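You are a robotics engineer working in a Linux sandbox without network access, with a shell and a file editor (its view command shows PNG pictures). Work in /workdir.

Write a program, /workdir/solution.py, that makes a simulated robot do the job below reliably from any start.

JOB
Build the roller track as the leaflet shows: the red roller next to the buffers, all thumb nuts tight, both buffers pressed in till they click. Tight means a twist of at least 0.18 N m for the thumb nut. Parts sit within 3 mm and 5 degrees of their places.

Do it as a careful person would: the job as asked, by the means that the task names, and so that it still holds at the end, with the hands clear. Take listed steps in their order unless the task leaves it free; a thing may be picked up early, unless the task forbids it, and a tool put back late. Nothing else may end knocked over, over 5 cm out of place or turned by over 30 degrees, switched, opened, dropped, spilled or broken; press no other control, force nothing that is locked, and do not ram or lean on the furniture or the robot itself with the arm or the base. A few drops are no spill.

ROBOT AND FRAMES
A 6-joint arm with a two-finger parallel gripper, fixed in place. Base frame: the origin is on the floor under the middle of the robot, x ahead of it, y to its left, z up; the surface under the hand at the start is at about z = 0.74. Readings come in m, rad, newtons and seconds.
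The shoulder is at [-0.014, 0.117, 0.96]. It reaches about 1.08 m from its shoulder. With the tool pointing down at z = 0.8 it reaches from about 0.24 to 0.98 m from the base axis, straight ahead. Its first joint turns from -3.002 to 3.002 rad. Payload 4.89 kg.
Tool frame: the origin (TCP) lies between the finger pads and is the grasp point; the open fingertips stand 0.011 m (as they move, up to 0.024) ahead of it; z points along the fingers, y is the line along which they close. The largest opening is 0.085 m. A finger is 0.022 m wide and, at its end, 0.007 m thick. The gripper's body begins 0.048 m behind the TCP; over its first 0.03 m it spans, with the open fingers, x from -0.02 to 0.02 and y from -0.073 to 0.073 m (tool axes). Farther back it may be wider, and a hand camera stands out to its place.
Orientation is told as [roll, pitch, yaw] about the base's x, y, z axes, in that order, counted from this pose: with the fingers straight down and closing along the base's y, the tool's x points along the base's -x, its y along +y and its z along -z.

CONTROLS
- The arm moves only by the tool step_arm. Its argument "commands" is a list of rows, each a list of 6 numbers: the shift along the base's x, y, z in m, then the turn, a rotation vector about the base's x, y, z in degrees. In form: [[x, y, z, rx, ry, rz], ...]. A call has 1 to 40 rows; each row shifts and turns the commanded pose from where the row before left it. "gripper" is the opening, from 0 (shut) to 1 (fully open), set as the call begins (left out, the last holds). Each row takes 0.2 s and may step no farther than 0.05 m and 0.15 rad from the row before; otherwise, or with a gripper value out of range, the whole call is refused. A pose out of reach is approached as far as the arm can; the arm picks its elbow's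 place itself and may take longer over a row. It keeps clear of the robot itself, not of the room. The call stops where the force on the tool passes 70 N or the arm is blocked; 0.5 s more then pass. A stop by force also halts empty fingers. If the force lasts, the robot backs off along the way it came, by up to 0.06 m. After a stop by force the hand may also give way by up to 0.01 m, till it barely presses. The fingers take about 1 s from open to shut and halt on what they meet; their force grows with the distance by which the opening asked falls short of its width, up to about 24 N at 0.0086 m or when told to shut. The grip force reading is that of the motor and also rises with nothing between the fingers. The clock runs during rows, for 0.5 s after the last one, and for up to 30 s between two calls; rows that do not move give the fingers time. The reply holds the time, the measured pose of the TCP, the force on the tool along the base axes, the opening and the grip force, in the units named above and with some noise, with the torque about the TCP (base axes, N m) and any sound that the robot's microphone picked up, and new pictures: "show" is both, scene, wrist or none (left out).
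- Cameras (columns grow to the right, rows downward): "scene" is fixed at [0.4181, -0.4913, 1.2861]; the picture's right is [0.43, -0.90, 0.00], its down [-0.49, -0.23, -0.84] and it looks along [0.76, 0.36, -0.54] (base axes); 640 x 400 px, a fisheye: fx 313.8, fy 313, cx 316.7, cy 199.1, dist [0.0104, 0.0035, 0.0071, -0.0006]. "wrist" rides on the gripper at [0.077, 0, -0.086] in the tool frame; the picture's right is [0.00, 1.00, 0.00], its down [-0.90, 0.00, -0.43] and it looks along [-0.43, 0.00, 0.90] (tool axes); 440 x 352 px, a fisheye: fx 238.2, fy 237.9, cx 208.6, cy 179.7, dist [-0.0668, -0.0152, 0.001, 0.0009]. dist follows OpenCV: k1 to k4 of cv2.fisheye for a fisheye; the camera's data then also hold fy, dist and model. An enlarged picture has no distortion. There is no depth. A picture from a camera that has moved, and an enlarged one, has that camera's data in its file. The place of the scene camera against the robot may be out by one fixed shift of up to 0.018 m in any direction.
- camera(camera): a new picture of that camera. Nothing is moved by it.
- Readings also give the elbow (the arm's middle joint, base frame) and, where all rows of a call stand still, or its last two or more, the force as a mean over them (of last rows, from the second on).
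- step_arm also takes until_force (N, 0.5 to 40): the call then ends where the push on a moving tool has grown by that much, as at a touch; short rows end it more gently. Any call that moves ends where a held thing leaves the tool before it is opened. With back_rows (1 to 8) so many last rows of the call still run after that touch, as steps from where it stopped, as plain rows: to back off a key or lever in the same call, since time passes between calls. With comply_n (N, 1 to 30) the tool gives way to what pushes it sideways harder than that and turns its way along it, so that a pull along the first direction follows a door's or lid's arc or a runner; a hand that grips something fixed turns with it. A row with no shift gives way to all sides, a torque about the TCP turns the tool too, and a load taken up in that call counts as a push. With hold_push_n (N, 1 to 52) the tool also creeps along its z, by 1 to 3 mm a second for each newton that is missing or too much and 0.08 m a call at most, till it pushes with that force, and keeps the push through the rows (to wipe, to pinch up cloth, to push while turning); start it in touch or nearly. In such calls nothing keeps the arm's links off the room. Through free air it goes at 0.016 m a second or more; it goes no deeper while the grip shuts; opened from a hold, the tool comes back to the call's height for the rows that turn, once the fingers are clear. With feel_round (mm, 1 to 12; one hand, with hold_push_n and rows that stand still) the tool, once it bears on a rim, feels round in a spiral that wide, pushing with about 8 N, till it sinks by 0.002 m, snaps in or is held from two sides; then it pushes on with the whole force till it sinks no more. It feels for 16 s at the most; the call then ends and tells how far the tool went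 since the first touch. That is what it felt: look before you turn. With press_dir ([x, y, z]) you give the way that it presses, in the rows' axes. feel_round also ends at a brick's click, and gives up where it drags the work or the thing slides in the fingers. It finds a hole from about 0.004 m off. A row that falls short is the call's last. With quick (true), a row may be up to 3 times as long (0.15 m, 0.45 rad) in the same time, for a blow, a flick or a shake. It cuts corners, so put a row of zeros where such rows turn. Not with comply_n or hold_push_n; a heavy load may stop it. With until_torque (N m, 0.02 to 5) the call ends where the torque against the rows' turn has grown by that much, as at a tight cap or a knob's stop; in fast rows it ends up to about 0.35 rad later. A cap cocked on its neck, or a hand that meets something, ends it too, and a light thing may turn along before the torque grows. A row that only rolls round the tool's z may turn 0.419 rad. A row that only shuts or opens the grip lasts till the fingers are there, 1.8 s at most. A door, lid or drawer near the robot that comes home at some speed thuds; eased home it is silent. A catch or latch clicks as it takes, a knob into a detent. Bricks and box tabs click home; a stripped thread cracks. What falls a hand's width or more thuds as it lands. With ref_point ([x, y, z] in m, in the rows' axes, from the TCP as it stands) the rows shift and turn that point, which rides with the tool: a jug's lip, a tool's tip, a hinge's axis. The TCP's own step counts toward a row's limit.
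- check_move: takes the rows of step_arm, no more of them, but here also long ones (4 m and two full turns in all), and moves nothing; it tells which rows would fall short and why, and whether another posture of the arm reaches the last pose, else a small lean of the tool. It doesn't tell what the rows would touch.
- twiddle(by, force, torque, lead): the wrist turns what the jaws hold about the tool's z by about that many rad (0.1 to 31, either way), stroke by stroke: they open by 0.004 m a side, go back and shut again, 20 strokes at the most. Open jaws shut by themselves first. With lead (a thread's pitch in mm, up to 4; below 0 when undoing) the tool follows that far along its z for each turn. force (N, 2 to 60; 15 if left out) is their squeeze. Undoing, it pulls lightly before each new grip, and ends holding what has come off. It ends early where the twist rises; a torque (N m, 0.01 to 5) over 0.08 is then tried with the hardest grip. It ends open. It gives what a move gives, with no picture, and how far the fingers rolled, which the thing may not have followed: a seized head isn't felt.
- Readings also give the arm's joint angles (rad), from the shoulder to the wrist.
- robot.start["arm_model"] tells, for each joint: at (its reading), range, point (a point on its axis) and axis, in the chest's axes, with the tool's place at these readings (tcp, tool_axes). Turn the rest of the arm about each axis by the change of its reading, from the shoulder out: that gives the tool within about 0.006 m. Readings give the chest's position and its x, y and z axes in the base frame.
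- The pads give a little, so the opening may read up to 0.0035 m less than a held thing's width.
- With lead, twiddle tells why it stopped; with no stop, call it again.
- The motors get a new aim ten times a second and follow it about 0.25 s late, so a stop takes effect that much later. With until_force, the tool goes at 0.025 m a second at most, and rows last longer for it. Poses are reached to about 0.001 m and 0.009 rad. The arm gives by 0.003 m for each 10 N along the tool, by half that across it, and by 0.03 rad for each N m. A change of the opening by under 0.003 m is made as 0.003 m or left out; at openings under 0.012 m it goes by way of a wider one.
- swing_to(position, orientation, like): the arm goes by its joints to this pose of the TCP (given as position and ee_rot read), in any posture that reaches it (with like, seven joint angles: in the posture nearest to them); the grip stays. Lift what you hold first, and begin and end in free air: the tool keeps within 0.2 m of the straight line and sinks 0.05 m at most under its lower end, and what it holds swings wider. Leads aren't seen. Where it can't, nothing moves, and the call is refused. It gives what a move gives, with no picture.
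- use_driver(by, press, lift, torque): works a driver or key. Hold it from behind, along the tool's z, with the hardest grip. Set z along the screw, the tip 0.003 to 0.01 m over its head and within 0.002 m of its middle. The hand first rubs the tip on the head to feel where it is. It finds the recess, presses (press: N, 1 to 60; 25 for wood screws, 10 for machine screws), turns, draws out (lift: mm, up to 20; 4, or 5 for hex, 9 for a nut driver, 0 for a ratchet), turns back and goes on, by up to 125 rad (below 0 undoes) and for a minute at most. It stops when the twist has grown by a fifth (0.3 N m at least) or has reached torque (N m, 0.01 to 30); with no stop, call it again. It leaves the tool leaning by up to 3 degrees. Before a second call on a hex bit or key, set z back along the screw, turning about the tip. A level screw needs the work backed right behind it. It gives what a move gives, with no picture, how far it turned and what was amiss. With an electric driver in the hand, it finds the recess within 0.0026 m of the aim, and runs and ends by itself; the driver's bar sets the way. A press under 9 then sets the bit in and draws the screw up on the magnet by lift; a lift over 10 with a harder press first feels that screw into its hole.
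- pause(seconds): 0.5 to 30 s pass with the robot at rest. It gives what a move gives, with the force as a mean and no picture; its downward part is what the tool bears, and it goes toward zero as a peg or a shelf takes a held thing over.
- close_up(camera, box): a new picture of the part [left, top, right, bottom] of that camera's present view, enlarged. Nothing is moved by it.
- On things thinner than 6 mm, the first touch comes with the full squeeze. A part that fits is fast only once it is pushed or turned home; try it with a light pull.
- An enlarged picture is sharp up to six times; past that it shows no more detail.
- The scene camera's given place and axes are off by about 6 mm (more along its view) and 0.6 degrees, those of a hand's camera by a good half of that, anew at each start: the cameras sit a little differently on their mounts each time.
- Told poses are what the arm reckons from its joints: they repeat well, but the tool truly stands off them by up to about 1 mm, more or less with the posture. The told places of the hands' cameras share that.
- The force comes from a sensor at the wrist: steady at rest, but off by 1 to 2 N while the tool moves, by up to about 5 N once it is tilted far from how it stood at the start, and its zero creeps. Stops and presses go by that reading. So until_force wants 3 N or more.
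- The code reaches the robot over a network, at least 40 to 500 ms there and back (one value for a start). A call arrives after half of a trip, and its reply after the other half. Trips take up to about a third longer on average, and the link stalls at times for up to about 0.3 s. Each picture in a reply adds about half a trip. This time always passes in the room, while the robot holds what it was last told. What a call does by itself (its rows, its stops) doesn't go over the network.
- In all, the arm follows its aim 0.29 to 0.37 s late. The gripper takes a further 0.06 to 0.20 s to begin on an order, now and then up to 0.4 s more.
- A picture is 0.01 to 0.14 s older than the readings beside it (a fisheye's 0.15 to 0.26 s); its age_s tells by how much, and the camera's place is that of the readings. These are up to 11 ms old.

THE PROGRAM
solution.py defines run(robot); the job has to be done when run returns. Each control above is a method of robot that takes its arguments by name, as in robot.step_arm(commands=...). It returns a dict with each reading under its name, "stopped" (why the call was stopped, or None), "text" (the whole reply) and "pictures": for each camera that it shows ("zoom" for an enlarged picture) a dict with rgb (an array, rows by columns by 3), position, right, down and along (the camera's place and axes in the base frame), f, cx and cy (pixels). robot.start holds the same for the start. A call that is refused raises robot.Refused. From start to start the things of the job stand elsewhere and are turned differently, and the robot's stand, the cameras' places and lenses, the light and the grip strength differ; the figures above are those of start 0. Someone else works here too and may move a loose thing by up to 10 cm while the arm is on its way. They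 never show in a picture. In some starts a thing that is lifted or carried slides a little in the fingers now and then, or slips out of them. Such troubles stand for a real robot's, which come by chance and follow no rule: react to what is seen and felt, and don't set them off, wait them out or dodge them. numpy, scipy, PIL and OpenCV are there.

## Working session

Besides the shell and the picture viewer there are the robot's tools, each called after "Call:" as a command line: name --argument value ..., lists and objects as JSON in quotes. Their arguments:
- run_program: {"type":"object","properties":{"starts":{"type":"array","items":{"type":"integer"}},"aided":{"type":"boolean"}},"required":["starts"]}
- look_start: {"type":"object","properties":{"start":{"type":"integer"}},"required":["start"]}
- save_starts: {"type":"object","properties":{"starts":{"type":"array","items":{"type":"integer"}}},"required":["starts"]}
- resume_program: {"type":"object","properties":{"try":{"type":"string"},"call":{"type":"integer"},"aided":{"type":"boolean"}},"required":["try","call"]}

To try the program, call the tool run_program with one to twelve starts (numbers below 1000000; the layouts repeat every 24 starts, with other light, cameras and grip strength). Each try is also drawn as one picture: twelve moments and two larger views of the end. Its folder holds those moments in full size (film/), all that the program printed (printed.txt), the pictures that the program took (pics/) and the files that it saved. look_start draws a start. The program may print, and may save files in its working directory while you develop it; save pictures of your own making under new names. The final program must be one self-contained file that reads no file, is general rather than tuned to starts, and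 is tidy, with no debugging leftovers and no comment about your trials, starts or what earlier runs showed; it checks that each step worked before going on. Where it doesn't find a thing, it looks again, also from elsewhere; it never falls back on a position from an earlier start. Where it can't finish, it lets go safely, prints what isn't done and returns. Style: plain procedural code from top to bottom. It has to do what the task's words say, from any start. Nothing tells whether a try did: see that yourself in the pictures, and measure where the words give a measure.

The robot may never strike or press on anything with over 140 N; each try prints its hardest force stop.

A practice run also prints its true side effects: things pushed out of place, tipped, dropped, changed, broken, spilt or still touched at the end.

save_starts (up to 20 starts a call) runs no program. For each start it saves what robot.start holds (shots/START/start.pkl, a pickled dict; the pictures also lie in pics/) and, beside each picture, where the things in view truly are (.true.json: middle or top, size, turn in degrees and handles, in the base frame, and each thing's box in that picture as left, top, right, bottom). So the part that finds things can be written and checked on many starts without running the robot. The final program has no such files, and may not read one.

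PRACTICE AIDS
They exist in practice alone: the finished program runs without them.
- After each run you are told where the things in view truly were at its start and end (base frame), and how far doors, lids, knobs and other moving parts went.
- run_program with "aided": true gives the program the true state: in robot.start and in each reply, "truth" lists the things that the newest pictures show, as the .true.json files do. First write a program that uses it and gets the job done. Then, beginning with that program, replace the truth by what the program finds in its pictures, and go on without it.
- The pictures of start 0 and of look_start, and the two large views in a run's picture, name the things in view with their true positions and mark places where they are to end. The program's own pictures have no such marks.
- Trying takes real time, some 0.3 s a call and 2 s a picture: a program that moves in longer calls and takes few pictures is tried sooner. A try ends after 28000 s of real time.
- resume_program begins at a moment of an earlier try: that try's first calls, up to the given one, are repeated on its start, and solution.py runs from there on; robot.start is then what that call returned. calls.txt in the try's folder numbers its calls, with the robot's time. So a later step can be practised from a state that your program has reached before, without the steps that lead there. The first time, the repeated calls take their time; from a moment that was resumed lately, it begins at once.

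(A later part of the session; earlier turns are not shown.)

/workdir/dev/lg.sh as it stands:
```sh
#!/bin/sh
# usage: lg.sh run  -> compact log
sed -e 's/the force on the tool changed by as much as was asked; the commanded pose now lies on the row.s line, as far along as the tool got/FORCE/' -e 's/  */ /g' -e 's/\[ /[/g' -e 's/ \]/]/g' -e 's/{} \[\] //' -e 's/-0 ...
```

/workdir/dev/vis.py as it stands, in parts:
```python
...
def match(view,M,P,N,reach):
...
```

Call:
run_program --starts '[44,45,46,47,48,49,50,51,52,53,54,59]'

```text
start 44: the program ran to its end; ended at 2526 s after 850 calls; force stops 0; side effects: none; picture: runs/027_start44/film.png
truly, at the start (base frame, m): track frame middle [0.596, -0.188, 0.775], turned -21.0 degrees; steel roller middle [0.572, 0.249, 0.766], turned -59.0 degrees; steel roller middle [0.672, 0.091, 0.755], turned 92.0 degrees; steel roller middle [0.681, -0.415, 0.766], turned -79.0 degrees; steel roller middle [0.692, -0.474, 0.766], turned -79.0 degrees; steel roller middle [0.704, -0.533, 0.766], turned -79.0 degrees; red roller middle [0.603, 0.198, 0.766], turned -59.0 degrees; guide rail middle [0.855, -0.257, 0.748], turned -90.0 degrees; guide rail middle [0.9, -0.289, 0.748], turned -90.0 degrees; thumb nut middle [0.806, 0.017, 0.748], turned -160.0 degrees; thumb nut middle [0.769, 0.11, 0.748], turned 100.0 degrees; thumb nut middle [0.927, 0.224, 0.748], turned -83.0 degrees; thumb nut middle [0.846, 0.171, 0.748], turned -32.0 degrees; rubber buffer middle [0.953, -0.453, 0.75], turned 68.0 degrees; rubber buffer middle [0.943, -0.599, 0.75], turned -124.0 degrees
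truly, at the end (base frame, m): track frame middle [0.595, -0.188, 0.775], turned -21.0 degrees; steel roller middle [0.479, -0.143, 0.776], turned -21.0 degrees; steel roller middle [0.526, -0.161, 0.776], turned 159.0 degrees; steel roller middle [0.572, -0.178, 0.776], turned -21.0 degrees; steel roller middle [0.619, -0.197, 0.776], turned 159.0 degrees; steel roller middle [0.666, -0.214, 0.776], turned -21.0 degrees; red roller middle [0.713, -0.232, 0.776], turned -21.0 degrees; guide rail middle [0.567, -0.263, 0.792], turned -21.0 degrees; guide rail middle [0.625, -0.112, 0.792], turned -21.0 degrees; thumb nut middle [0.718, -0.148, 0.808], turned -144.0 degrees; thumb nut middle [0.531, -0.077, 0.808], turned -73.0 degrees; rubber buffer middle [0.734, -0.28, 0.782], turned 32.0 degrees; rubber buffer middle [0.95, -0.597, 0.75], turned -43.0 degrees; buffer block middle [0.851, -0.54, 0.747], turned -90.0 degrees; roller cradle middle [0.692, -0.474, 0.755], turned -79.0 degrees; label remover bottle middle [0.92, -0.85, 0.892], turned 20.0 degrees
truly, parts that move: paper lid turns from 0 (shut) to 100 (open) degrees: -0 at the start, -0 to -0 on the way, -0 at the end
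Not fitted: buffer

start 45: the program ran to its end; ended at 2565 s after 741 calls; force stops 0; side effects: none; picture: runs/027_start45/film.png
truly, at the start (base frame, m): track frame middle [0.552, -0.234, 0.775], turned -116.0 degrees; steel roller middle [0.647, 0.273, 0.766], turned -87.0 degrees; steel roller middle [0.654, 0.154, 0.766], turned -87.0 degrees; steel roller middle [0.641, -0.524, 0.766], turned -96.0 degrees; steel roller middle [0.635, -0.584, 0.766], turned -96.0 degrees; steel roller middle [0.629, -0.643, 0.766], turned -96.0 degrees; red roller middle [0.651, 0.214, 0.766], turned -87.0 degrees; guide rail middle [0.792, -0.294, 0.748], turned -96.0 degrees; guide rail middle [0.848, -0.274, 0.748], turned -91.0 degrees; thumb nut middle [0.691, 0.063, 0.748], turned 41.0 degrees; thumb nut middle [0.825, 0.11, 0.748], turned -91.0 degrees; thumb nut middle [0.861, 0.25, 0.748], turned -105.0 degrees; thumb nut middle [0.797, 0.247, 0.748], turned -91.0 degrees; rubber buffer middle [0.868, -0.61, 0.75], turned -19.0 degrees; rubber buffer middle [0.799, -0.594, 0.772], turned -2.0 degrees
truly, at the end (base frame, m): track frame middle [0.551, -0.234, 0.775], turned -116.0 degrees; steel roller middle [0.584, -0.167, 0.776], turned -116.0 degrees; steel roller middle [0.606, -0.122, 0.776], turned -117.0 degrees; steel roller middle [0.562, -0.212, 0.776], turned -116.0 degrees; steel roller middle [0.539, -0.256, 0.776], turned -116.0 degrees; steel roller middle [0.518, -0.302, 0.776], turned -116.0 degrees; red roller middle [0.496, -0.347, 0.776], turned 64.0 degrees; guide rail middle [0.478, -0.198, 0.792], turned -116.0 degrees; guide rail middle [0.623, -0.27, 0.792], turned -116.0 degrees; thumb nut middle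 [0.523, -0.109, 0.808], turned -12.0 degrees; thumb nut middle [0.434, -0.288, 0.808], turned -171.0 degrees; thumb nut middle [0.579, -0.36, 0.808], turned 175.0 degrees; thumb nut middle [0.668, -0.18, 0.808], turned -160.0 degrees; rubber buffer middle [0.868, -0.61, 0.75], turned -19.0 degrees; rubber buffer middle [0.418, -0.485, 0.75], turned -150.0 degrees; roller cradle middle [0.635, -0.583, 0.755], turned -96.0 degrees
truly, parts that move: paper lid turns from 0 (shut) to 100 (open) degrees: -0 at the start, -0 to -0 on the way, -0 at the end
Not fitted: buffer, buffer

start 46: the program ran to its end; ended at 1820 s after 551 calls; force stops 0; side effects: none; picture: runs/027_start46/film.png
truly, at the start (base frame, m): track frame middle [0.584, -0.239, 0.775], turned 76.0 degrees; steel roller middle [0.503, 0.192, 0.766], turned -63.0 degrees; steel roller middle [0.558, 0.086, 0.766], turned -63.0 degrees; steel roller middle [0.639, -0.508, 0.766], turned -74.0 degrees; steel roller middle [0.656, -0.565, 0.766], turned -74.0 degrees; steel roller middle [0.672, -0.623, 0.766], turned -74.0 degrees; red roller middle [0.53, 0.139, 0.766], turned -63.0 degrees; guide rail middle [0.775, -0.211, 0.748], turned 79.0 degrees; guide rail middle [0.847, -0.172, 0.748], turned -92.0 degrees; thumb nut middle [0.767, -0.013, 0.748], turned -161.0 degrees; thumb nut middle [0.936, 0.125, 0.748], turned 151.0 degrees; thumb nut middle [0.833, 0.119, 0.748], turned 80.0 degrees; thumb nut middle [0.878, 0.248, 0.748], turned -145.0 degrees; rubber buffer middle [0.879, -0.44, 0.75], turned -115.0 degrees; rubber buffer middle [0.94, -0.549, 0.75], turned -115.0 degrees; roller cradle middle [0.53, 0.139, 0.755], turned -63.0 degrees
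truly, at the end (base frame, m): track frame middle [0.583, -0.239, 0.775], turned 76.0 degrees; steel roller middle [0.554, -0.36, 0.776], turned -104.0 degrees; steel roller middle [0.565, -0.311, 0.776], turned -104.0 degrees; steel roller middle [0.577, -0.263, 0.776], turned 76.0 degrees; steel roller middle [0.59, -0.215, 0.776], turned -104.0 degrees; steel roller middle [0.602, -0.166, 0.776], turned -104.0 degrees; red roller middle [0.615, -0.118, 0.776], turned -104.0 degrees; guide rail middle [0.662, -0.259, 0.792], turned 76.0 degrees; guide rail middle [0.505, -0.22, 0.792], turned -104.0 degrees; thumb nut middle [0.637, -0.356, 0.808], turned 144.0 degrees; thumb nut middle [0.529, -0.122, 0.808], turned 91.0 degrees; thumb nut middle [0.686, -0.162, 0.808], turned 20.0 degrees; thumb nut middle [0.48, -0.316, 0.808], turned 126.0 degrees; rubber buffer middle [0.658, -0.09, 0.782], turned 95.0 degrees; rubber buffer middle [0.588, -0.072, 0.782], turned 75.0 degrees; roller cradle middle [0.53, 0.139, 0.755], turned -63.0 degrees
The roller track is built.

start 47: the program ran to its end; ended at 1076 s after 488 calls; force stops 0; side effects: none; picture: runs/027_start47/film.png
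truly, at the start (base frame, m): track frame middle [0.593, -0.289, 0.775], turned -95.0 degrees; steel roller middle [0.64, 0.243, 0.766], turned -80.0 degrees; steel roller middle [0.681, 0.06, 0.758], turned 168.0 degrees; steel roller middle [0.621, -0.517, 0.766], turned -92.0 degrees; steel roller middle [0.619, -0.577, 0.766], turned -92.0 degrees; steel roller middle [0.626, -0.711, 0.755], turned -112.0 degrees; red roller middle [0.65, 0.183, 0.766], turned -80.0 degrees; guide rail middle [0.749, -0.232, 0.748], turned -99.0 degrees; guide rail middle [0.833, -0.258, 0.748], turned -93.0 degrees; thumb nut middle [0.818, 0.054, 0.748], turned -39.0 degrees; thumb nut middle [0.813, 0.194, 0.748], turned -58.0 degrees; thumb nut middle [0.907, 0.249, 0.748], turned 87.0 degrees; thumb nut middle [0.787, 0.246, 0.748], turned -162.0 degrees; rubber buffer middle [0.858, -0.505, 0.75], turned -26.0 degrees; rubber buffer middle [0.878, -0.623, 0.75], turned 117.0 degrees; roller cradle middle [0.65, 0.183, 0.755], turned -80.0 degrees
truly, at the end (base frame, m): track frame middle [0.593, -0.289, 0.775], turned -95.0 degrees; steel roller middle [0.599, -0.214, 0.776], turned 85.0 degrees; steel roller middle [0.604, -0.165, 0.776], turned 86.0 degrees; steel roller middle [0.595, -0.265, 0.776], turned 86.0 degrees; steel roller middle [0.591, -0.315, 0.776], turned 86.0 degrees; steel roller middle [0.587, -0.364, 0.776], turned 85.0 degrees; red roller middle [0.584, -0.414, 0.776], turned -95.0 degrees; guide rail middle [0.39, 0.38, 0.752], turned 100.0 degrees; guide rail middle [0.833, -0.258, 0.748], turned -93.0 degrees; thumb nut middle [0.818, 0.054, 0.748], turned -39.0 degrees; thumb nut middle [0.813, 0.194, 0.748], turned -58.0 degrees;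 thumb nut middle [0.907, 0.249, 0.748], turned 87.0 degrees; thumb nut middle [0.787, 0.246, 0.748], turned -162.0 degrees; red lead middle [0.598, 0.479, 0.743]; blue lead middle [0.683, 0.479, 0.743]; red plug middle [0.577, 0.641, 0.747], turned 0.0 degrees
truly, parts that move: paper lid turns from 0 (shut) to 100 (open) degrees: -0 at the start, -0 to -0 on the way, -0 at the end
Not fitted: guide rail, guide rail, thumb nut, thumb nut, thumb nut, thumb nut, buffer, buffer

start 48: the program ran to its end; ended at 1807 s after 554 calls; force stops 0; side effects: none; picture: runs/027_start48/film.png
truly, at the start (base frame, m): track frame middle [0.567, -0.148, 0.775], turned 88.0 degrees; steel roller middle [0.538, 0.294, 0.766], turned -87.0 degrees; steel roller middle [0.665, 0.14, 0.755], turned -88.0 degrees; steel roller middle [0.548, -0.422, 0.766], turned -55.0 degrees; steel roller middle [0.582, -0.471, 0.766], turned -55.0 degrees; steel roller middle [0.616, -0.521, 0.766], turned -55.0 degrees; red roller middle [0.541, 0.234, 0.766], turned -87.0 degrees; guide rail middle [0.712, -0.127, 0.748], turned -84.0 degrees; guide rail middle [0.792, -0.214, 0.748], turned -91.0 degrees; thumb nut middle [0.683, 0.062, 0.748], turned -62.0 degrees; thumb nut middle [0.923, 0.233, 0.748], turned -17.0 degrees; thumb nut middle [0.782, 0.228, 0.748], turned 23.0 degrees; thumb nut middle [0.716, 0.277, 0.748], turned 157.0 degrees; rubber buffer middle [0.748, -0.411, 0.75], turned 172.0 degrees; rubber buffer middle [0.934, -0.456, 0.75], turned -22.0 degrees; roller cradle middle [0.541, 0.234, 0.755], turned -87.0 degrees
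truly, at the end (base frame, m): track frame middle [0.566, -0.147, 0.775], turned 88.0 degrees; steel roller middle [0.562, -0.272, 0.776], turned -92.0 degrees; steel roller middle [0.564, -0.222, 0.776], turned -92.0 degrees; steel roller middle [0.566, -0.172, 0.776], turned -92.0 degrees; steel roller middle [0.567, -0.122, 0.776], turned -92.0 degrees; steel roller middle [0.568, -0.072, 0.776], turned -92.0 degrees; red roller middle [0.57, -0.022, 0.776], turned 88.0 degrees; guide rail middle [0.647, -0.151, 0.792], turned -92.0 degrees; guide rail middle [0.485, -0.145, 0.792], turned -92.0 degrees; thumb nut middle [0.644, -0.25, 0.808], turned -115.0 degrees; thumb nut middle [0.488, -0.045, 0.808], turned -78.0 degrees; thumb nut middle [0.482, -0.245, 0.808], turned -55.0 degrees; thumb nut middle [0.65, -0.05, 0.808], turned 93.0 degrees; rubber buffer middle [0.607, 0.014, 0.782], turned 22.0 degrees; rubber buffer middle [0.535, 0.016, 0.782], turned 44.0 degrees; roller cradle middle [0.541, 0.234, 0.755], turned -87.0 degrees
truly, parts that move: label remover bottle trigger turns from 0 (shut) to 20 (open) degrees: -0 at the start, -0 to -0 on the way, -0 at the end
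The roller track is built.

start 49: the program ran to its end; ended at 1967 s after 651 calls; force stops 0; side effects: none; picture: runs/027_start49/film.png
truly, at the start (base frame, m): track frame middle [0.584, -0.201, 0.775], turned 23.0 degrees; steel roller middle [0.65, 0.339, 0.755], turned -105.0 degrees; steel roller middle [0.634, 0.095, 0.758], turned -161.0 degrees; steel roller middle [0.661, -0.47, 0.766], turned -90.0 degrees; steel roller middle [0.661, -0.53, 0.766], turned -90.0 degrees; steel roller middle [0.664, -0.659, 0.755], turned -112.0 degrees; red roller middle [0.661, 0.225, 0.766], turned -90.0 degrees; guide rail middle [0.801, -0.235, 0.748], turned -90.0 degrees; guide rail middle [0.858, -0.096, 0.748], turned -88.0 degrees; thumb nut middle [0.86, 0.165, 0.748], turned -174.0 degrees; thumb nut middle [0.865, 0.228, 0.748], turned 120.0 degrees; thumb nut middle [0.86, 0.276, 0.748], turned -179.0 degrees; thumb nut middle [0.837, 0.374, 0.748], turned -115.0 degrees; rubber buffer middle [0.862, -0.501, 0.75], turned -137.0 degrees; rubber buffer middle [0.848, -0.586, 0.75], turned 97.0 degrees; roller cradle middle [0.661, -0.53, 0.755], turned -90.0 degrees
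truly, at the end (base frame, m): track frame middle [0.584, -0.201, 0.775], turned 23.0 degrees; steel roller middle [0.515, -0.23, 0.776], turned -157.0 degrees; steel roller middle [0.469, -0.248, 0.776], turned -157.0 degrees; steel roller middle [0.56, -0.209, 0.776], turned 23.0 degrees; steel roller middle [0.607, -0.191, 0.776], turned 23.0 degrees; steel roller middle [0.653, -0.171, 0.776], turned -157.0 degrees; red roller middle [0.7, -0.153, 0.776], turned -157.0 degrees; guide rail middle [0.615, -0.276, 0.792], turned -157.0 degrees; guide rail middle [0.553, -0.125, 0.792], turned 23.0 degrees; thumb nut middle [0.523, -0.314, 0.808], turned 106.0 degrees; thumb nut middle [0.707, -0.237, 0.808], turned 56.0 degrees; thumb nut middle [0.46, -0.164, 0.808], turned 99.0 degrees; thumb nut middle [0.645, -0.087, 0.808], turned 113.0 degrees; rubber buffer middle [0.748, -0.171, 0.782], turned 8.0 degrees; rubber buffer middle [0.72, -0.105, 0.782], turned 82.0 degrees; leaflet middle [0.993, -0.085, 0.873], turned -90.0 degrees
truly, parts that move: paper lid turns from 0 (shut) to 100 (open) degrees: -0 at the start, -0 to -0 on the way, -0 at the end
The roller track is built.

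start 50: the program ran to its end; ended at 1921 s after 653 calls; force stops 0; side effects: none; picture: runs/027_start50/film.png
truly, at the start (base frame, m): track frame middle [0.577, -0.199, 0.775], turned -113.0 degrees; steel roller middle [0.708, 0.212, 0.766], turned -119.0 degrees; steel roller middle [0.651, 0.106, 0.766], turned -119.0 degrees; steel roller middle [0.644, -0.499, 0.766], turned -120.0 degrees; steel roller middle [0.614, -0.551, 0.766], turned -120.0 degrees; steel roller middle [0.584, -0.603, 0.766], turned -120.0 degrees; red roller middle [0.679, 0.159, 0.766], turned -119.0 degrees; guide rail middle [0.773, -0.308, 0.748], turned -87.0 degrees; guide rail middle [0.835, -0.266, 0.748], turned -86.0 degrees; thumb nut middle [0.824, 0.067, 0.748], turned -85.0 degrees; thumb nut middle [0.87, 0.121, 0.748], turned 28.0 degrees; rubber buffer middle [0.928, -0.442, 0.75], turned 23.0 degrees; rubber buffer middle [0.979, -0.53, 0.75], turned 158.0 degrees
truly, at the end (base frame, m): track frame middle [0.576, -0.199, 0.775], turned -113.0 degrees; steel roller middle [0.605, -0.13, 0.776], turned -113.0 degrees; steel roller middle [0.625, -0.084, 0.776], turned -113.0 degrees; steel roller middle [0.586, -0.176, 0.776], turned -113.0 degrees; steel roller middle [0.567, -0.222, 0.776], turned -113.0 degrees; steel roller middle [0.547, -0.268, 0.776], turned -113.0 degrees; red roller middle [0.528, -0.315, 0.776], turned -113.0 degrees; guide rail middle [0.501, -0.168, 0.792], turned -113.0 degrees; guide rail middle [0.651, -0.231, 0.792], turned -113.0 degrees; thumb nut middle [0.541, -0.075, 0.808], turned -135.0 degrees; thumb nut middle [0.463, -0.26, 0.808], turned -50.0 degrees; thumb nut middle [0.69, -0.138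, 0.808], turned -171.0 degrees; thumb nut middle [0.612, -0.323, 0.808], turned -112.0 degrees; rubber buffer middle [0.48, -0.335, 0.782], turned 172.0 degrees; rubber buffer middle [0.547, -0.363, 0.782], turned 78.0 degrees; roller cradle middle [0.614, -0.551, 0.755], turned -120.0 degrees
truly, parts that move: label remover bottle trigger turns from 0 (shut) to 20 (open) degrees: -0 at the start, -0 to -0 on the way, -0 at the end; paper lid turns from 0 (shut) to 100 (open) degrees: -0 at the start, -0 to -0 on the way, -0 at the end
The roller track is built.

start 51: the program ran to its end; ended at 1829 s after 604 calls; force stops 0; side effects: none; picture: runs/027_start51/film.png
truly, at the start (base frame, m): track frame middle [0.638, 0.239, 0.775], turned -64.0 degrees; steel roller middle [0.268, 0.509, 0.766], turned -48.0 degrees; steel roller middle [0.348, 0.419, 0.766], turned -48.0 degrees; steel roller middle [0.83, 0.01, 0.766], turned -70.0 degrees; steel roller middle [0.85, -0.046, 0.766], turned -70.0 degrees; steel roller middle [0.871, -0.103, 0.766], turned -70.0 degrees; red roller middle [0.308, 0.464, 0.766], turned -48.0 degrees; guide rail middle [0.821, 0.307, 0.748], turned -45.0 degrees; guide rail middle [0.817, 0.368, 0.748], turned -47.0 degrees; thumb nut middle [0.542, 0.56, 0.748], turned -140.0 degrees; thumb nut middle [0.61, 0.686, 0.748], turned 149.0 degrees; thumb nut middle [0.425, 0.722, 0.748], turned -6.0 degrees; thumb nut middle [0.413, 0.784, 0.748], turned -71.0 degrees; rubber buffer middle [0.98, 0.252, 0.75], turned 116.0 degrees; rubber buffer middle [0.967, 0.056, 0.772], turned 27.0 degrees; roller cradle middle [0.85, -0.046, 0.755], turned -70.0 degrees
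truly, at the end (base frame, m): track frame middle [0.638, 0.238, 0.775], turned -64.0 degrees; steel roller middle [0.606, 0.306, 0.776], turned -64.0 degrees; steel roller middle [0.584, 0.351, 0.776], turned -64.0 degrees; steel roller middle [0.627, 0.26, 0.776], turned 116.0 degrees; steel roller middle [0.649, 0.216, 0.776], turned -64.0 degrees; steel roller middle [0.67, 0.17, 0.776], turned 116.0 degrees; red roller middle [0.692, 0.126, 0.776], turned -64.0 degrees; guide rail middle [0.565, 0.203, 0.792], turned -65.0 degrees; guide rail middle [0.711, 0.273, 0.792], turned -65.0 degrees; thumb nut middle [0.522, 0.294, 0.808], turned 170.0 degrees; thumb nut middle [0.754, 0.183, 0.808], turned 84.0 degrees; thumb nut middle [0.608, 0.113, 0.808], turned -83.0 degrees; thumb nut middle [0.668, 0.364, 0.808], turned -132.0 degrees; rubber buffer middle [0.741, 0.108, 0.782], turned -106.0 degrees; rubber buffer middle [0.676, 0.076, 0.782], turned 163.0 degrees; roller cradle middle [0.85, -0.046, 0.755], turned -70.0 degrees
truly, parts that move: paper lid turns from 0 (shut) to 100 (open) degrees: -0 at the start, -0 to -0 on the way, -0 at the end
The roller track is built.

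start 52: the program ran to its end; ended at 1777 s after 589 calls; force stops 0; side effects: none; picture: runs/027_start52/film.png
truly, at the start (base frame, m): track frame middle [0.657, -0.162, 0.775], turned -179.0 degrees; steel roller middle [0.708, 0.342, 0.766], turned -95.0 degrees; steel roller middle [0.718, 0.119, 0.755], turned 162.0 degrees; steel roller middle [0.747, -0.304, 0.766], turned -93.0 degrees; steel roller middle [0.745, -0.364, 0.766], turned -93.0 degrees; steel roller middle [0.742, -0.424, 0.766], turned -93.0 degrees; red roller middle [0.703, 0.282, 0.766], turned -95.0 degrees; guide rail middle [0.885, -0.187, 0.748], turned -86.0 degrees; guide rail middle [0.958, -0.186, 0.748], turned -87.0 degrees; thumb nut middle [0.793, -0.005, 0.748], turned -155.0 degrees; thumb nut middle [0.908, 0.199, 0.748], turned -142.0 degrees; thumb nut middle [1.032, 0.321, 0.748], turned -12.0 degrees; thumb nut middle [0.881, 0.268, 0.748], turned -64.0 degrees; rubber buffer middle [0.988, -0.382, 0.75], turned 66.0 degrees; rubber buffer middle [0.949, -0.499, 0.75], turned 89.0 degrees; roller cradle middle [0.745, -0.364, 0.755], turned -93.0 degrees
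truly, at the end (base frame, m): track frame middle [0.657, -0.162, 0.775], turned -179.0 degrees; steel roller middle [0.732, -0.161, 0.776], turned -179.0 degrees; steel roller middle [0.782, -0.159, 0.776], turned 1.0 degrees; steel roller middle [0.682, -0.161, 0.776], turned 1.0 degrees; steel roller middle [0.633, -0.164, 0.776], turned -179.0 degrees; steel roller middle [0.582, -0.164, 0.776], turned 1.0 degrees; red roller middle [0.533, -0.166, 0.776], turned -179.0 degrees; guide rail middle [0.656, -0.081, 0.792], turned -179.0 degrees; guide rail middle [0.66, -0.243, 0.792], turned 1.0 degrees; thumb nut middle [0.755, -0.079, 0.808], turned 166.0 degrees; thumb nut middle [0.759, -0.241, 0.808], turned 163.0 degrees; thumb nut middle [0.559, -0.245, 0.808], turned -98.0 degrees; thumb nut middle [0.555, -0.083, 0.808], turned -121.0 degrees; rubber buffer middle [0.494, -0.13, 0.782], turned 26.0 degrees; rubber buffer middle [0.495, -0.202, 0.782], turned 175.0 degrees; roller cradle middle [0.745, -0.364, 0.755], turned -93.0 degrees
truly, parts that move: paper lid turns from 0 (shut) to 100 (open) degrees: -0 at the start, -0 to -0 on the way, -0 at the end
The roller track is built.

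start 53: the program ran to its end; ended at 1787 s after 579 calls; force stops 0; side effects: none; picture: runs/027_start53/film.png
truly, at the start (base frame, m): track frame middle [0.525, -0.165, 0.775], turned 141.0 degrees; steel roller middle [0.616, 0.278, 0.766], turned -85.0 degrees; steel roller middle [0.611, 0.117, 0.759], turned -40.0 degrees; steel roller middle [0.526, -0.393, 0.766], turned -95.0 degrees; steel roller middle [0.52, -0.453, 0.766], turned -95.0 degrees; steel roller middle [0.64, -0.606, 0.755], turned -98.0 degrees; red roller middle [0.622, 0.219, 0.766], turned -85.0 degrees; guide rail middle [0.759, -0.214, 0.748], turned -89.0 degrees; guide rail middle [0.8, -0.239, 0.748], turned -90.0 degrees; thumb nut middle [0.755, 0.158, 0.748], turned 6.0 degrees; thumb nut middle [0.821, 0.161, 0.748], turned -130.0 degrees; thumb nut middle [0.795, 0.282, 0.748], turned -177.0 degrees; thumb nut middle [0.585, 0.376, 0.748], turned -151.0 degrees; rubber buffer middle [0.692, -0.433, 0.75], turned -83.0 degrees; rubber buffer middle [0.864, -0.377, 0.75], turned -148.0 degrees; roller cradle middle [0.622, 0.219, 0.755], turned -85.0 degrees
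truly, at the end (base frame, m): track frame middle [0.525, -0.164, 0.775], turned 141.0 degrees; steel roller middle [0.544, -0.181, 0.776], turned 141.0 degrees; steel roller middle [0.623, -0.243, 0.776], turned 141.0 degrees; steel roller middle [0.584, -0.211, 0.776], turned -39.0 degrees; steel roller middle [0.506, -0.148, 0.776], turned -39.0 degrees; steel roller middle [0.467, -0.117, 0.776], turned -39.0 degrees; red roller middle [0.427, -0.086, 0.776], turned 141.0 degrees; guide rail middle [0.576, -0.102, 0.792], turned -38.0 degrees; guide rail middle [0.475, -0.228, 0.792], turned -39.0 degrees; thumb nut middle [0.497, -0.039, 0.808], turned -61.0 degrees; thumb nut middle [0.553, -0.29, 0.808], turned 147.0 degrees; thumb nut middle [0.396, -0.165, 0.808], turned 99.0 degrees; thumb nut middle [0.654, -0.163, 0.808], turned 129.0 degrees; rubber buffer middle [0.42, -0.035, 0.782], turned 123.0 degrees; rubber buffer middle [0.375, -0.091, 0.782], turned 76.0 degrees; roller cradle middle [0.52, -0.453, 0.755], turned -96.0 degrees
truly, parts that move: label remover bottle trigger turns from 0 (shut) to 20 (open) degrees: -0 at the start, -0 to -0 on the way, -0 at the end
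The roller track is built.

start 54: the program ran to its end; ended at 2586 s after 877 calls; force stops 0; side effects: none; picture: runs/027_start54/film.png
truly, at the start (base frame, m): track frame middle [0.573, -0.259, 0.775], turned 63.0 degrees; steel roller middle [0.555, 0.263, 0.766], turned -95.0 degrees; steel roller middle [0.568, -0.005, 0.755], turned 115.0 degrees; steel roller middle [0.628, -0.533, 0.766], turned -109.0 degrees; steel roller middle [0.609, -0.59, 0.766], turned -109.0 degrees; steel roller middle [0.59, -0.647, 0.766], turned -109.0 degrees; red roller middle [0.549, 0.204, 0.766], turned -95.0 degrees; guide rail middle [0.771, -0.284, 0.748], turned -89.0 degrees; guide rail middle [0.852, -0.233, 0.748], turned -94.0 degrees; thumb nut middle [0.833, 0.033, 0.748], turned -33.0 degrees; thumb nut middle [0.697, 0.104, 0.748], turned 102.0 degrees; thumb nut middle [0.989, 0.145, 0.748], turned -45.0 degrees; thumb nut middle [0.762, 0.174, 0.748], turned -127.0 degrees; rubber buffer middle [0.905, -0.49, 0.75], turned -16.0 degrees; rubber buffer middle [0.819, -0.595, 0.75], turned -86.0 degrees; roller cradle middle [0.609, -0.59, 0.755], turned -109.0 degrees
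truly, at the end (base frame, m): track frame middle [0.573, -0.259, 0.775], turned 63.0 degrees; steel roller middle [0.538, -0.325, 0.776], turned -117.0 degrees; steel roller middle [0.515, -0.37, 0.776], turned -117.0 degrees; steel roller middle [0.561, -0.281, 0.776], turned -117.0 degrees; steel roller middle [0.585, -0.237, 0.776], turned -117.0 degrees; steel roller middle [0.608, -0.192, 0.776], turned -117.0 degrees; red roller middle [0.63, -0.148, 0.776], turned -117.0 degrees; guide rail middle [0.645, -0.296, 0.792], turned -117.0 degrees; guide rail middle [0.501, -0.222, 0.792], turned 63.0 degrees; thumb nut middle [0.69, -0.207, 0.808], turned -88.0 degrees; thumb nut middle [0.599, -0.385, 0.808], turned 35.0 degrees; thumb nut middle [0.455, -0.311, 0.808], turned -46.0 degrees; thumb nut middle [0.546, -0.133, 0.808], turned -97.0 degrees; rubber buffer middle [0.905, -0.49, 0.75], turned -16.0 degrees; rubber buffer middle [0.747, -0.045, 0.75], turned 150.0 degrees; leaflet middle [0.994, -0.122, 0.873], turned -91.0 degrees
truly, parts that move: paper lid turns from 0 (shut) to 100 (open) degrees: -0 at the start, -0 to -0 on the way, -0 at the end
Not fitted: buffer, buffer

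start 59: the program ran to its end; ended at 1779 s after 575 calls; force stops 0; side effects: none; picture: runs/027_start59/film.png
truly, at the start (base frame, m): track frame middle [0.549, 0.228, 0.775], turned 37.0 degrees; steel roller middle [0.377, 0.583, 0.755], turned -29.0 degrees; steel roller middle [0.497, 0.461, 0.766], turned -35.0 degrees; steel roller middle [0.739, 0.027, 0.758], turned 55.0 degrees; red roller middle [0.447, 0.495, 0.766], turned -35.0 degrees; guide rail middle [0.773, 0.354, 0.748], turned -41.0 degrees; guide rail middle [0.796, 0.407, 0.748], turned -44.0 degrees; thumb nut middle [0.583, 0.542, 0.748], turned -60.0 degrees; thumb nut middle [0.536, 0.709, 0.748], turned 112.0 degrees; thumb nut middle [0.321, 0.655, 0.748], turned 37.0 degrees; thumb nut middle [0.412, 0.77, 0.748], turned 1.0 degrees; rubber buffer middle [0.962, 0.358, 0.75], turned 60.0 degrees; rubber buffer middle [1.072, 0.308, 0.75], turned 109.0 degrees; roller cradle middle [0.447, 0.495, 0.755], turned -35.0 degrees
truly, at the end (base frame, m): track frame middle [0.549, 0.228, 0.775], turned 37.0 degrees; steel roller middle [0.489, 0.183, 0.776], turned 37.0 degrees; steel roller middle [0.449, 0.153, 0.776], turned 37.0 degrees; steel roller middle [0.53, 0.213, 0.776], turned 37.0 degrees; steel roller middle [0.569, 0.243, 0.776], turned 37.0 degrees; steel roller middle [0.609, 0.273, 0.776], turned -143.0 degrees; red roller middle [0.649, 0.303, 0.776], turned -143.0 degrees; guide rail middle [0.598, 0.164, 0.792], turned 37.0 degrees; guide rail middle [0.5, 0.293, 0.792], turned 37.0 degrees; thumb nut middle [0.678, 0.223, 0.808], turned -112.0 degrees; thumb nut middle [0.58, 0.353, 0.808], turned 57.0 degrees; thumb nut middle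 [0.518, 0.103, 0.808], turned -58.0 degrees; thumb nut middle [0.42, 0.232, 0.808], turned -64.0 degrees; rubber buffer middle [0.701, 0.297, 0.782], turned -99.0 degrees; rubber buffer middle [0.657, 0.354, 0.782], turned 73.0 degrees; leaflet middle [0.804, 0.581, 0.873], turned -44.0 degrees
truly, parts that move: paper lid turns from 0 (shut) to 100 (open) degrees: -0 at the start, -0 to -0 on the way, -0 at the end; label remover bottle trigger turns from 0 (shut) to 20 (open) degrees: -0 at the start, -0 to -0 on the way, -0 at the end
The roller track is built.
```

```bash
cd /workdir; for d in runs/027_*; do echo "== $d: $(grep -c 'left the' $d/log.txt) drops"; grep -E "left the|thud" $d/log.txt | cut -c1-230; done
```

```text
== runs/027_start44: 1 drops
1790.6 c524    reply stopped in row 1: the held thing left the tool; the commanded pose is now the measured one {} [] [0.934, -0.5939, 0.7645] [-0.1, 0.5, 2.4] 0.0444
== runs/027_start45: 1 drops
2220.4 c614    reply stopped in row 29: the held thing left the tool; the commanded pose is now the measured one {'heard': 'thud'} [] [0.431, -0.5082, 0.8281] [3.7, -1.6, 2.5] 0.0
== runs/027_start46: 0 drops
== runs/027_start47: 1 drops
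 588.6 c265    reply stopped in row 7: the held thing left the tool; the commanded pose is now the measured one {} [] [0.7462, -0.2318, 0.821] [-0.6, 0.0, -0.3] 0.0
== runs/027_start48: 1 drops
1620.9 c468    reply stopped in row 14: the held thing left the tool; the commanded pose is now the measured one {'heard': 'thud'} [] [0.7545, -0.2505, 0.8898] [-1.8, 2.6, -0.6] 0.0139
== runs/027_start49: 2 drops
 706.4 c344    reply stopped in row 8: the held thing left the tool; the commanded pose is now the measured one {} [] [0.6598, 0.0199, 0.817] [-0.4, -0.3, -0.5] 0.0
1780.9 c564    reply stopped in row 16: the held thing left the tool; the commanded pose is now the measured one {'heard': 'thud'} [] [0.4775, -0.458, 0.8184] [-1.0, -1.0, -0.2] 0.0
== runs/027_start50: 1 drops
1073.8 c395    reply stopped in row 4: the held thing left the tool; the commanded pose is now the measured one {} [] [0.8536, 0.0202, 0.8424] [0.3, 0.3, 0.3] 0.0
== runs/027_start51: 0 drops
== runs/027_start52: 0 drops
== runs/027_start53: 0 drops
== runs/027_start54: 1 drops
 906.5 c351    reply stopped in row 5: the held thing left the tool; the commanded pose is now the measured one {} [] [0.7565, -0.0025, 0.8467] [-0.5, 0.2, -0.1] 0.0
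== runs/027_start59: 0 drops
```

```bash
cd /workdir && dev/lg.sh 027_start44 150 | awk '/STEP thumb nut/{n++} n>=4' | grep -v "frame_in_place\|descend free" | awk '/STEP buffer True/{f=1} f' | head -90
```

```text
1762.1 c511 STEP buffer True
1766.9 c513 search buffer 1 0.94@0.940,-0.602
1771.2 c517 fit 129 identify buffer share 0.61 moved [0.96 0.62 0 0 0 -3.18] at [939.94 -601.36 750.]
1771.2 c517 fit 130 identify buffer share 0.87 moved [-0.25 -0.64 0 0 0. -3.77] at [939.57 -601.96 750.]
1771.2 c517 fit 131 identify buffer share 0.04 moved [0. 10.84 -4.15 0 0 -0.] at [917.99 -575.24 777.5]
1771.2 c517 grasp cost 3.77 crowd 0.00 open 72 final False tilt 43 r 1.066 spare 0.002 [-5.07 -4.39 15.1 19.03 23.5 -76.34]
1780.9 c520 fit 132 pick buffer share 0.94 moved [1.07 -0.34 0 0 0 0.11] at [938.71 -602.67 749.91]
1790.6 c524 reply stopped in row 1: the held thing left the tool; the commanded pose is now the measured one [0.934, -0.5939, 0.7645] [-0.1, 0.5, 2.4]
1790.6 c524 shut 0.0444
1794.5 c526 pick buffer False 0.0722
1801.4 c528 search buffer 1 0.96@0.947,-0.600
1805.6 c532 fit 133 identify buffer share 0.61 moved [0.05 1.13 0 0 0 -2.25] at [946.66 -599.24 750.]
1805.6 c532 fit 134 identify buffer share 0.87 moved [0.54 -1.09 0 0 0 -3.13] at [946.31 -599.71 750.]
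1805.6 c532 fit 135 identify buffer share 0.03 moved [0. 10.84 -2.1 0 0. -0.] at [925.38 -573.34 777.5]
1805.6 c532 no grasp
1805.6 c532 pick buffer False 0.0722
1845.0 c553 search leaflet 11 0.88@1.035,-0.100
1845.0 c553 survey None
1845.0 c553 search buffer 11 0.88@0.945,-0.600 0.40@0.943,1.010 0.34@0.905,0.538 0.33@0.740,-0.287
1865.9 c556 search buffer 1 0.96@0.947,-0.600
1870.2 c560 fit 136 identify buffer share 0.61 moved [-0.04 0.86 0 0 0 -2.37] at [946.82 -599.48 750.]
1870.2 c560 fit 137 identify buffer share 0.86 moved [0.67 -0.84 0 0 0 -2.94] at [946.43 -599.97 750.]
1870.2 c560 fit 138 identify buffer share 0.02 moved [0. 10.57 -2.23 0 0 -0.] at [925.92 -573.35 777.5]
1870.2 c560 no grasp
1870.2 c560 pick buffer False 0.0722
1882.3 c563 search buffer 1 0.55@0.807,0.440 0.32@0.790,0.420
1886.2 c565 search buffer 1 0.61@0.875,0.370 0.54@0.868,0.543 0.32@0.858,0.375
1890.3 c569 fit 139 identify buffer share 0.01 moved [-9.22 -5.99 0 0 0 0.91] at [873.66 359.09 750.]
1890.3 c569 fit 140 identify buffer share 0.00 moved [-0.18 5.55 0 0 0 1.58] at [879.37 366.57 750.]
1890.3 c569 fit 141 identify buffer share 0.00 moved [0. 6.39 -4.2 0 0. -0.] at [868.76 368.88 777.5]
1890.3 c569 fit 142 identify buffer share 0.00 moved [0.03 -4.64 0 0. 0 4.58] at [886.29 376.23 750.]
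1890.3 c569 fit 143 identify buffer share 0.00 moved [6.03 4.87 0 0 0 7.68] at [882.57 371.44 750.]
1890.3 c569 fit 144 identify buffer share 0.00 moved [0. 5.99 3.44 0 0 -0.] at [871.87 371.96 777.5]
1890.3 c569 fit 145 identify buffer share 0.03 moved [-9.25 -4.55 0 0 0 -5.52] at [864.82 350.8 750.]
1890.3 c569 fit 146 identify buffer share 0.01 moved [-2.56 7.15 0 0 0. 20.73] at [874.41 358.17 750.]
1890.3 c569 fit 147 identify buffer share 0.00 moved [0. 0.58 -0.28 0 0 -0.] at [862.98 352.95 777.5]
1890.3 c569 fit 148 identify buffer share 0.04 moved [-9.7 1.6 0 0 0 32.57] at [882.97 381.98 750.]
1890.3 c569 fit 149 identify buffer share 0.04 moved [20.83 -7.42 0 0 0 9.71] at [871.35 377.2 750.]
1890.3 c569 fit 150 identify buffer share 0.00 moved [0. 13.15 11.9 0 0 0.] at [868.65 379.27 777.5]
1890.3 c569 fit 151 identify buffer share 0.03 moved [-0.38 2.18 0 0. 0 9.55] at [857.66 352.72 750.]
1890.3 c569 fit 152 identify buffer share 0.01 moved [-1.35 -11.35 0 0 0 -32.62] at [851.74 359.94 750.]
1890.3 c569 fit 153 identify buffer share 0.00 moved [0. 0 0 0 0 -0.] at [855.52 343.17 777.5]
1890.3 c569 fit 154 identify buffer share 0.00 moved [-2.72 20.77 112.1 -2.81 61.28 -14.34] at [856.75 380.04 866.1]
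1890.3 c569 fit 155 identify buffer share 0.00 moved [12.18 -24.12 121.95 -0.78 -78.76 -16.45] at [848.1 374.95 875.95]
1890.3 c569 fit 156 identify buffer share 0.00 moved [87.9 32.97 -0.99 -0.69 -13.75 -15.99] at [845.74 382.28 869.4]
1890.3 c569 fit 157 identify buffer share 0.00 moved [-13.2 29.73 104.58 -0.35 -74.57 -7.6] at [840.79 372.86 874.58]
1890.3 c569 fit 158 identify buffer share 0.00 moved [-0.46 -28.08 103.26 -0.85 -55.93 2.83] at [850.84 382.26 873.26]
1890.3 c569 fit 159 identify buffer share 0.00 moved [12.41 12.22 -11.3 0.2 -14.82 12.26] at [865.9 371.92 809.91]
1890.3 c569 fit 160 identify buffer share 0.01 moved [1. -12.7 -65.94 -1.8 72.32 -9.52] at [880.07 351.54 720.06]
1890.3 c569 fit 161 identify buffer share 0.08 moved [4.95 -26.96 41.58 1.24 -10.97 -44.52] at [845.86 372.48 827.58]
1890.3 c569 fit 162 identify buffer share 0.00 moved [-1.36 4.01 8.32 0 1.87 -0.77] at [857.23 346.7 812.14]
1890.3 c569 fit 163 identify buffer share 0.00 moved [-0.01 -15.03 -84.54 -1.78 90.25 -14.42] at [878.85 344.36 717.46]
1890.3 c569 fit 164 identify buffer share 0.01 moved [-1.57 -16.25 -8.3 7.12 -11.61 -24.59] at [855.9 365.68 793.7]
1890.3 c569 fit 165 identify buffer share 0.00 moved [-0.93 6.78 6.4 -0.01 -0.19 0.2] at [853.98 345.04 828.57]
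1890.3 c569 fit 166 identify buffer share 0.08 moved [-0.67 11.77 26.33 -0.17 29.23 -22.75] at [855.54 356.16 844.33]
1890.3 c569 fit 167 identify buffer share 0.00 moved [12.37 -15.08 4.64 -4.11 4.39 -29.42] at [845.48 349.33 822.64]
1890.3 c569 fit 168 identify buffer share 0.00 moved [0. 0 0. 0 0 -0.] at [860.94 340.67 845.5]
1890.3 c569 fit 169 identify buffer share 0.01 moved [-20.17 -9.54 -7.7 -1.57 -11.88 -13.47] at [867.85 346.11 754.77]
1890.3 c569 fit 170 identify buffer share 0.00 moved [53.14 -25.93 103.49 -1.2 -49.58 1.18] at [848.99 378.81 870.01]
1890.3 c569 fit 171 identify buffer share 0.01 moved [1.32 3.61 -11.85 -0.03 -21.95 15.03] at [874.94 371.39 778.1]
1890.3 c569 fit 172 identify buffer share 0.00 moved [-62.26 15.51 71.48 -4.4 -1.51 7.35] at [841.21 351.22 860.08]
1890.3 c569 fit 173 identify buffer share 0.02 moved [19.6 -12.41 42.2 0.57 -45.07 -17.2] at [861.51 370.6 816.5]
1890.3 c569 fit 174 identify buffer share 0.00 moved [0. -6.93 2.87 0 -9.85 -23.74] at [871.61 348.93 798.62]
1890.3 c569 fit 175 identify buffer share 0.00 moved [68.39 -27.52 -124.38 0.43 -11.86 -0.96] at [900.14 352.4 644.8]
1890.3 c569 fit 176 identify buffer share 0.00 moved [0 0 0 0. 0 0.] at [869.7 358.94 786.]
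1890.3 c569 fit 177 identify buffer share 0.00 moved [0. 0 0. 0 0 0.] at [865.65 350.5 813.5]
1890.3 c569 fit 178 identify buffer share 0.00 moved [0. 0.87 -0.19 0 0 0.01] at [866.63 354.53 801.82]
1890.3 c569 fit 179 identify buffer share 0.00 moved [12.77 2.69 8.24 0.79 -3.72 1.84] at [863.91 345.74 814.57]
1890.3 c569 fit 180 identify buffer share 0.00 moved [0. 0 0. 0 0 0.] at [863.29 345.58 829.5]
1890.3 c569 fit 181 identify buffer share 0.00 moved [3.32 8.1 7.75 0.21 7.03 -13.12] at [862.69 358.98 823.84]
1890.3 c569 fit 182 identify buffer share 0.00 moved [-66.9 5.31 25.12 0 0. 0.] at [914.95 400.4 815.08]
1890.3 c569 fit 183 identify buffer share 0.00 moved [0 0 0 0 0 0.] at [860.94 340.67 845.5]
1890.3 c569 fit 184 identify buffer share 0.15 moved [22.84 13.17 105.17 -0.33 -12.47 43.27] at [851.52 361.98 859.76]
1890.3 c569 fit 185 identify buffer share 0.04 moved [8.12 5.77 -1.78 -0.21 22.79 11.12] at [874.47 359.86 749.2]
1890.3 c569 fit 186 identify buffer share 0.00 moved [-0.1 -0.03 -0.01 0 0 -0.] at [870.41 360.35 781.41]
1890.3 c569 fit 187 identify buffer share 0.00 moved [0.54 -1. -9.6 -0.2 17.52 -3.37] at [875.54 366.46 761.37]
1890.3 c569 fit 188 identify buffer share 0.04 moved [5.73 -3.56 -14.85 0.25 37.29 -8.87] at [869.65 366.53 754.09]
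1890.3 c569 fit 189 identify buffer share 0.00 moved [117.03 41.17 -43.38 -0.15 23.13 2.54] at [832.86 377.57 922.19]
1890.3 c569 fit 190 identify buffer share 0.00 moved [2.5 2.09 -18.49 0.27 -63.04 15.35] at [874.2 367.57 769.95]
1890.3 c569 fit 191 identify buffer share 0.00 moved [-24.78 -31.98 69.97 -4.62 58.62 -13.26] at [842.35 376.11 860.09]
1890.3 c569 fit 192 identify buffer share 0.00 moved [0. 0 0. 0 0 0.] at [865.65 350.5 813.5]
1890.3 c569 fit 193 identify buffer share 0.00 moved [30.22 -18. 8.32 0 0 -0.] at [896.94 361.29 821.43]
1890.3 c569 fit 194 identify buffer share 0.00 moved [41.03 66.5 30.66 0 0 0.] at [886.32 273.19 814.27]
1890.3 c569 fit 195 identify buffer share 0.00 moved [0. 0 0 0. 0 -0.] at [863.29 345.58 829.5]
1890.3 c569 fit 196 identify buffer share 0.01 moved [-6.69 23.47 64.03 2.83 43.41 -3.11] at [827.02 340.38 874.37]
1890.3 c569 fit 197 identify buffer share 0.00 moved [14.52 2.3 -6.03 2.99 1.14 -8.78] at [859.66 339.19 806.79]
1890.3 c569 fit 198 identify buffer share 0.00 moved [3.13 10.02 -8.45 5.77 -29.31 -10.09] at [857.49 352.14 851.68]
1930.9 c590 search leaflet 11 0.88@1.035,-0.100
1930.9 c590 survey None
1930.9 c590 search buffer 11 0.85@0.945,-0.600 0.38@0.928,1.018 0.31@0.743,-0.280
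```

```bash
cd /workdir && cat > dev/aft.sh <<'EOF'
#!/bin/sh
# usage: aft.sh run_start before after -> log around drops, without the identify noise
/workdir/dev/lg.sh $1 ${4:-160} "" | grep -v "frame_in_place\|descend free\|leaflet" | awk '/ identify /{ match($0,/share [0-9.]+/); s=substr($0,RSTART+6,RLENGTH-6)+0; n++; if(s>b||n==1){b=s;l=$0}; next} {if(n){print l, "(" n ")"; n=0;b=0} print}' | grep -B$2 -A$3 "${5:-left the}"
EOF
chmod +x dev/aft.sh; dev/aft.sh 027_start45 22 22; echo; dev/aft.sh 027_start47 4 25
```

```text
2095.9 c567 reply stopped in row 4: FORCE [0.431, -0.5098, 0.764] [3.7, -1.7, 4.4] 0.018
2095.9 c567 descend TOUCH off [-0.3 -0.23 6.4] [-0.36 -0.11 -0.09]
2102.1 c570 put_down None
2106.0 c572 search buffer 1 0.91@0.420,-0.490
2111.8 c576 fit 158 identify buffer share 0.85 moved [-0.81 -0.31 0 0. 0 -0.14] at [419.33 -489.45 750.] (3)
2111.8 c576 grasp cost 0.00 crowd 0.00 open 34 final True tilt 60 r 0.607 spare 0.039 [21.64 0 13.65 0 60. 0.]
2120.6 c579 fit 160 pick buffer share 0.93 moved [1.22 0.14 0 0 0 -0.11] at [420.05 -490.44 750.]
2131.8 c583 shut 0.018
2134.6 c584 pick buffer True 0.018
2144.4 c588 fit 162 measure_load buffer share 0.36 moved [-1.09 1.09 0 0 0 0.04] at [445.43 -363.38 810.99]
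2144.4 c588 lower_home False
2161.5 c592 reply stopped in row 4: FORCE [0.4126, -0.6096, 0.7646] [2.4, -2.8, 3.9] 0.018
2161.5 c592 descend TOUCH off [0.97 0.4 6.5] [0.14 0.17 0.29]
2168.0 c595 put_down None
2172.7 c597 search buffer 1 0.90@0.387,-0.610
2178.0 c601 fit 163 identify buffer share 0.83 moved [0.95 0.81 0 0. 0 0.29] at [388.45 -609.19 750.] (3)
2178.0 c601 grasp cost 0.00 crowd 0.00 open 34 final True tilt 60 r 0.692 spare 0.073 [21.64 0 13.65 0 60. 0.]
2187.7 c604 fit 166 pick buffer share 0.91 moved [1.14 -0.07 0 0 0 -0.16] at [389.59 -609.25 750.]
2198.8 c608 shut 0.018
2201.6 c609 pick buffer True 0.018
2211.5 c613 fit 168 measure_load buffer share 0.38 moved [-0.64 0.93 0 0 0 0.04] at [445.69 -363.62 810.99]
2211.5 c613 lower_home False
2220.4 c614 reply stopped in row 29: the held thing left the tool; the commanded pose is now the measured one {'heard': 'thud'} [] [0.431, -0.5082, 0.8281] [3.7
2220.4 c614 TRAVEL SHORT [0.19 0.52 14.1]
2220.4 c614 put_down None
2224.3 c616 search buffer 1 0.93@0.458,-0.510
2230.0 c620 fit 169 identify buffer share 0.92 moved [1.64 0.01 0 0 0 -0.11] at [456.23 -508.95 750.] (3)
2230.0 c620 grasp cost 0.00 crowd 0.76 open 34 final True tilt 60 r 0.645 spare 0.169 [21.64 0 13.65 0 60. 0.]
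2241.8 c623 fit 172 pick buffer share 0.95 moved [0.67 0.07 0 0 0 -0.] at [455.68 -508.58 750.]
2252.7 c627 shut 0.018
2255.4 c628 pick buffer True 0.018
2270.1 c633 fit 174 measure_load buffer share 0.40 moved [-0.65 0.46 0 0 0 0.03] at [445.96 -363.6 811.8]
2270.1 c633 lower_home False
2287.4 c637 reply stopped in row 4: FORCE [0.4302, -0.5084, 0.7631] [4.3, -1.6, 3.5] 0.018
2287.4 c637 descend TOUCH off [-0.24 -0.32 6.2] [-0.24 0 -0.09]
2293.9 c640 put_down None
2297.8 c642 search buffer 1 0.91@0.420,-0.490
2303.6 c646 fit 176 identify buffer share 0.85 moved [-1.5 -0.85 0 0. 0 0.69] at [418.51 -489.13 750.] (3)
2303.6 c646 grasp cost 0.00 crowd 0.00 open 34 final True tilt 60 r 0.607 spare 0.040 [21.64 0 13.65 0 60. 0.]
2312.7 c649 fit 178 pick buffer share 0.95 moved [1.33 0.37 0 0 0 0.12] at [419.52 -490.09 750.]
2323.9 c653 shut 0.018
2326.7 c654 pick buffer True 0.018
2336.7 c658 fit 180 measure_load buffer share 0.40 moved [0.37 0.59 0 0 0 0.03] at [445.59 -363.48 812.41]
2336.7 c658 lower_home False
2354.2 c662 reply stopped in row 4: FORCE [0.4127, -0.6102, 0.7636] [2.5, -2.9, 2.6] 0.018

 571.6 c257 fit 42 identify guide rail share 0.86 moved [0.43 -0.55 0 0 0 -0.42] at [750.61 -232.17 748.] (2)
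 571.6 c257 grasp cost 2.40 crowd 0.77 open 32 final False tilt 12 r 0.729 spare 0.253 [0. -4.88 22.98 12. 0 0.]
 577.5 c260 fit 44 pick guide rail share 0.76 moved [0.43 0.17 0 0 0 0.02] at [750.71 -232.61 748.]
 586.8 c264 shut 0.0191
 588.6 c265 reply stopped in row 7: the held thing left the tool; the commanded pose is now the measured one [0.7462, -0.2318, 0.821] [-0.6, 0.0, -0.3] 0.0
 588.6 c265 pick guide rail False 0.0
 591.1 c267 search guide rail 1 0.93@0.740,-0.232 0.90@0.835,-0.255
 597.0 c271 fit 46 identify guide rail share 0.95 moved [1.78 0 0.12 0 -0.39 0.] at [740.31 -230.72 749.] (2)
 597.0 c271 grasp cost 0.00 crowd 0.58 open 22 final False tilt 0 r 0.718 spare 0.207 [0. 27.36 0 0 127.28 127.28]
 605.1 c274 fit 47 pick guide rail share 0.95 moved [0.27 0 -0.34 0 -0.07 0.] at [740.02 -230.4 749.]
 614.2 c278 shut 0.016
 616.7 c279 pick guide rail True 0.016
 635.7 c284 reply stopped in row 3: FORCE [0.4118, -0.5243, 0.7683] [0.5, -0.2, 1.9] 0.016
 635.7 c284 descend TOUCH off [0.57 -0.56 5.61] [-0.31 0.01 -0.15]
 640.8 c287 put_down None
 645.9 c289 search guide rail 1 0.93@0.385,-0.517
 651.8 c293 fit 49 identify guide rail share 0.96 moved [-0.06 0 -1.68 0 -0.83 -0.] at [383.29 -517.22 749.] (2)
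 651.8 c293 grasp cost 0.00 crowd 0.00 open 22 final False tilt 0 r 0.610 spare 0.299 [0. 27.36 0 0 127.28 127.28]
 656.3 c296 fit 50 pick guide rail share 0.95 moved [-0.23 0 -0.07 0 -0.08 0.] at [383.18 -517.43 749.]
 665.3 c300 shut 0.016
 667.8 c301 pick guide rail True 0.016
 682.8 c305 reply stopped in row 3: FORCE [0.5391, -0.0022, 0.7685] [-3.8, -0.9, -0.8] 0.016
 682.8 c305 descend TOUCH off [-0.9 -0.64 5.81] [-0.08 -0.18 0.14]
 687.9 c308 put_down None
 692.3 c310 search guide rail 1 0.94@0.545,0.030
 697.4 c314 fit 52 identify guide rail share 0.97 moved [-2.92 0 1.2 0 -0.2 0.] at [541.8 28.82 749.] (2)
 697.4 c314 grasp cost 0.00 crowd 0.00 open 22 final False tilt 0 r 0.483 spare 0.168 [0. 27.36 0 -90. 0 0.]
 702.7 c317 fit 53 pick guide rail share 0.95 moved [-0.45 0 0.54 0 -0.09 -0.] at [541.35 28.28 749.]
 711.8 c321 shut 0.016
 714.3 c322 pick guide rail True 0.016
```

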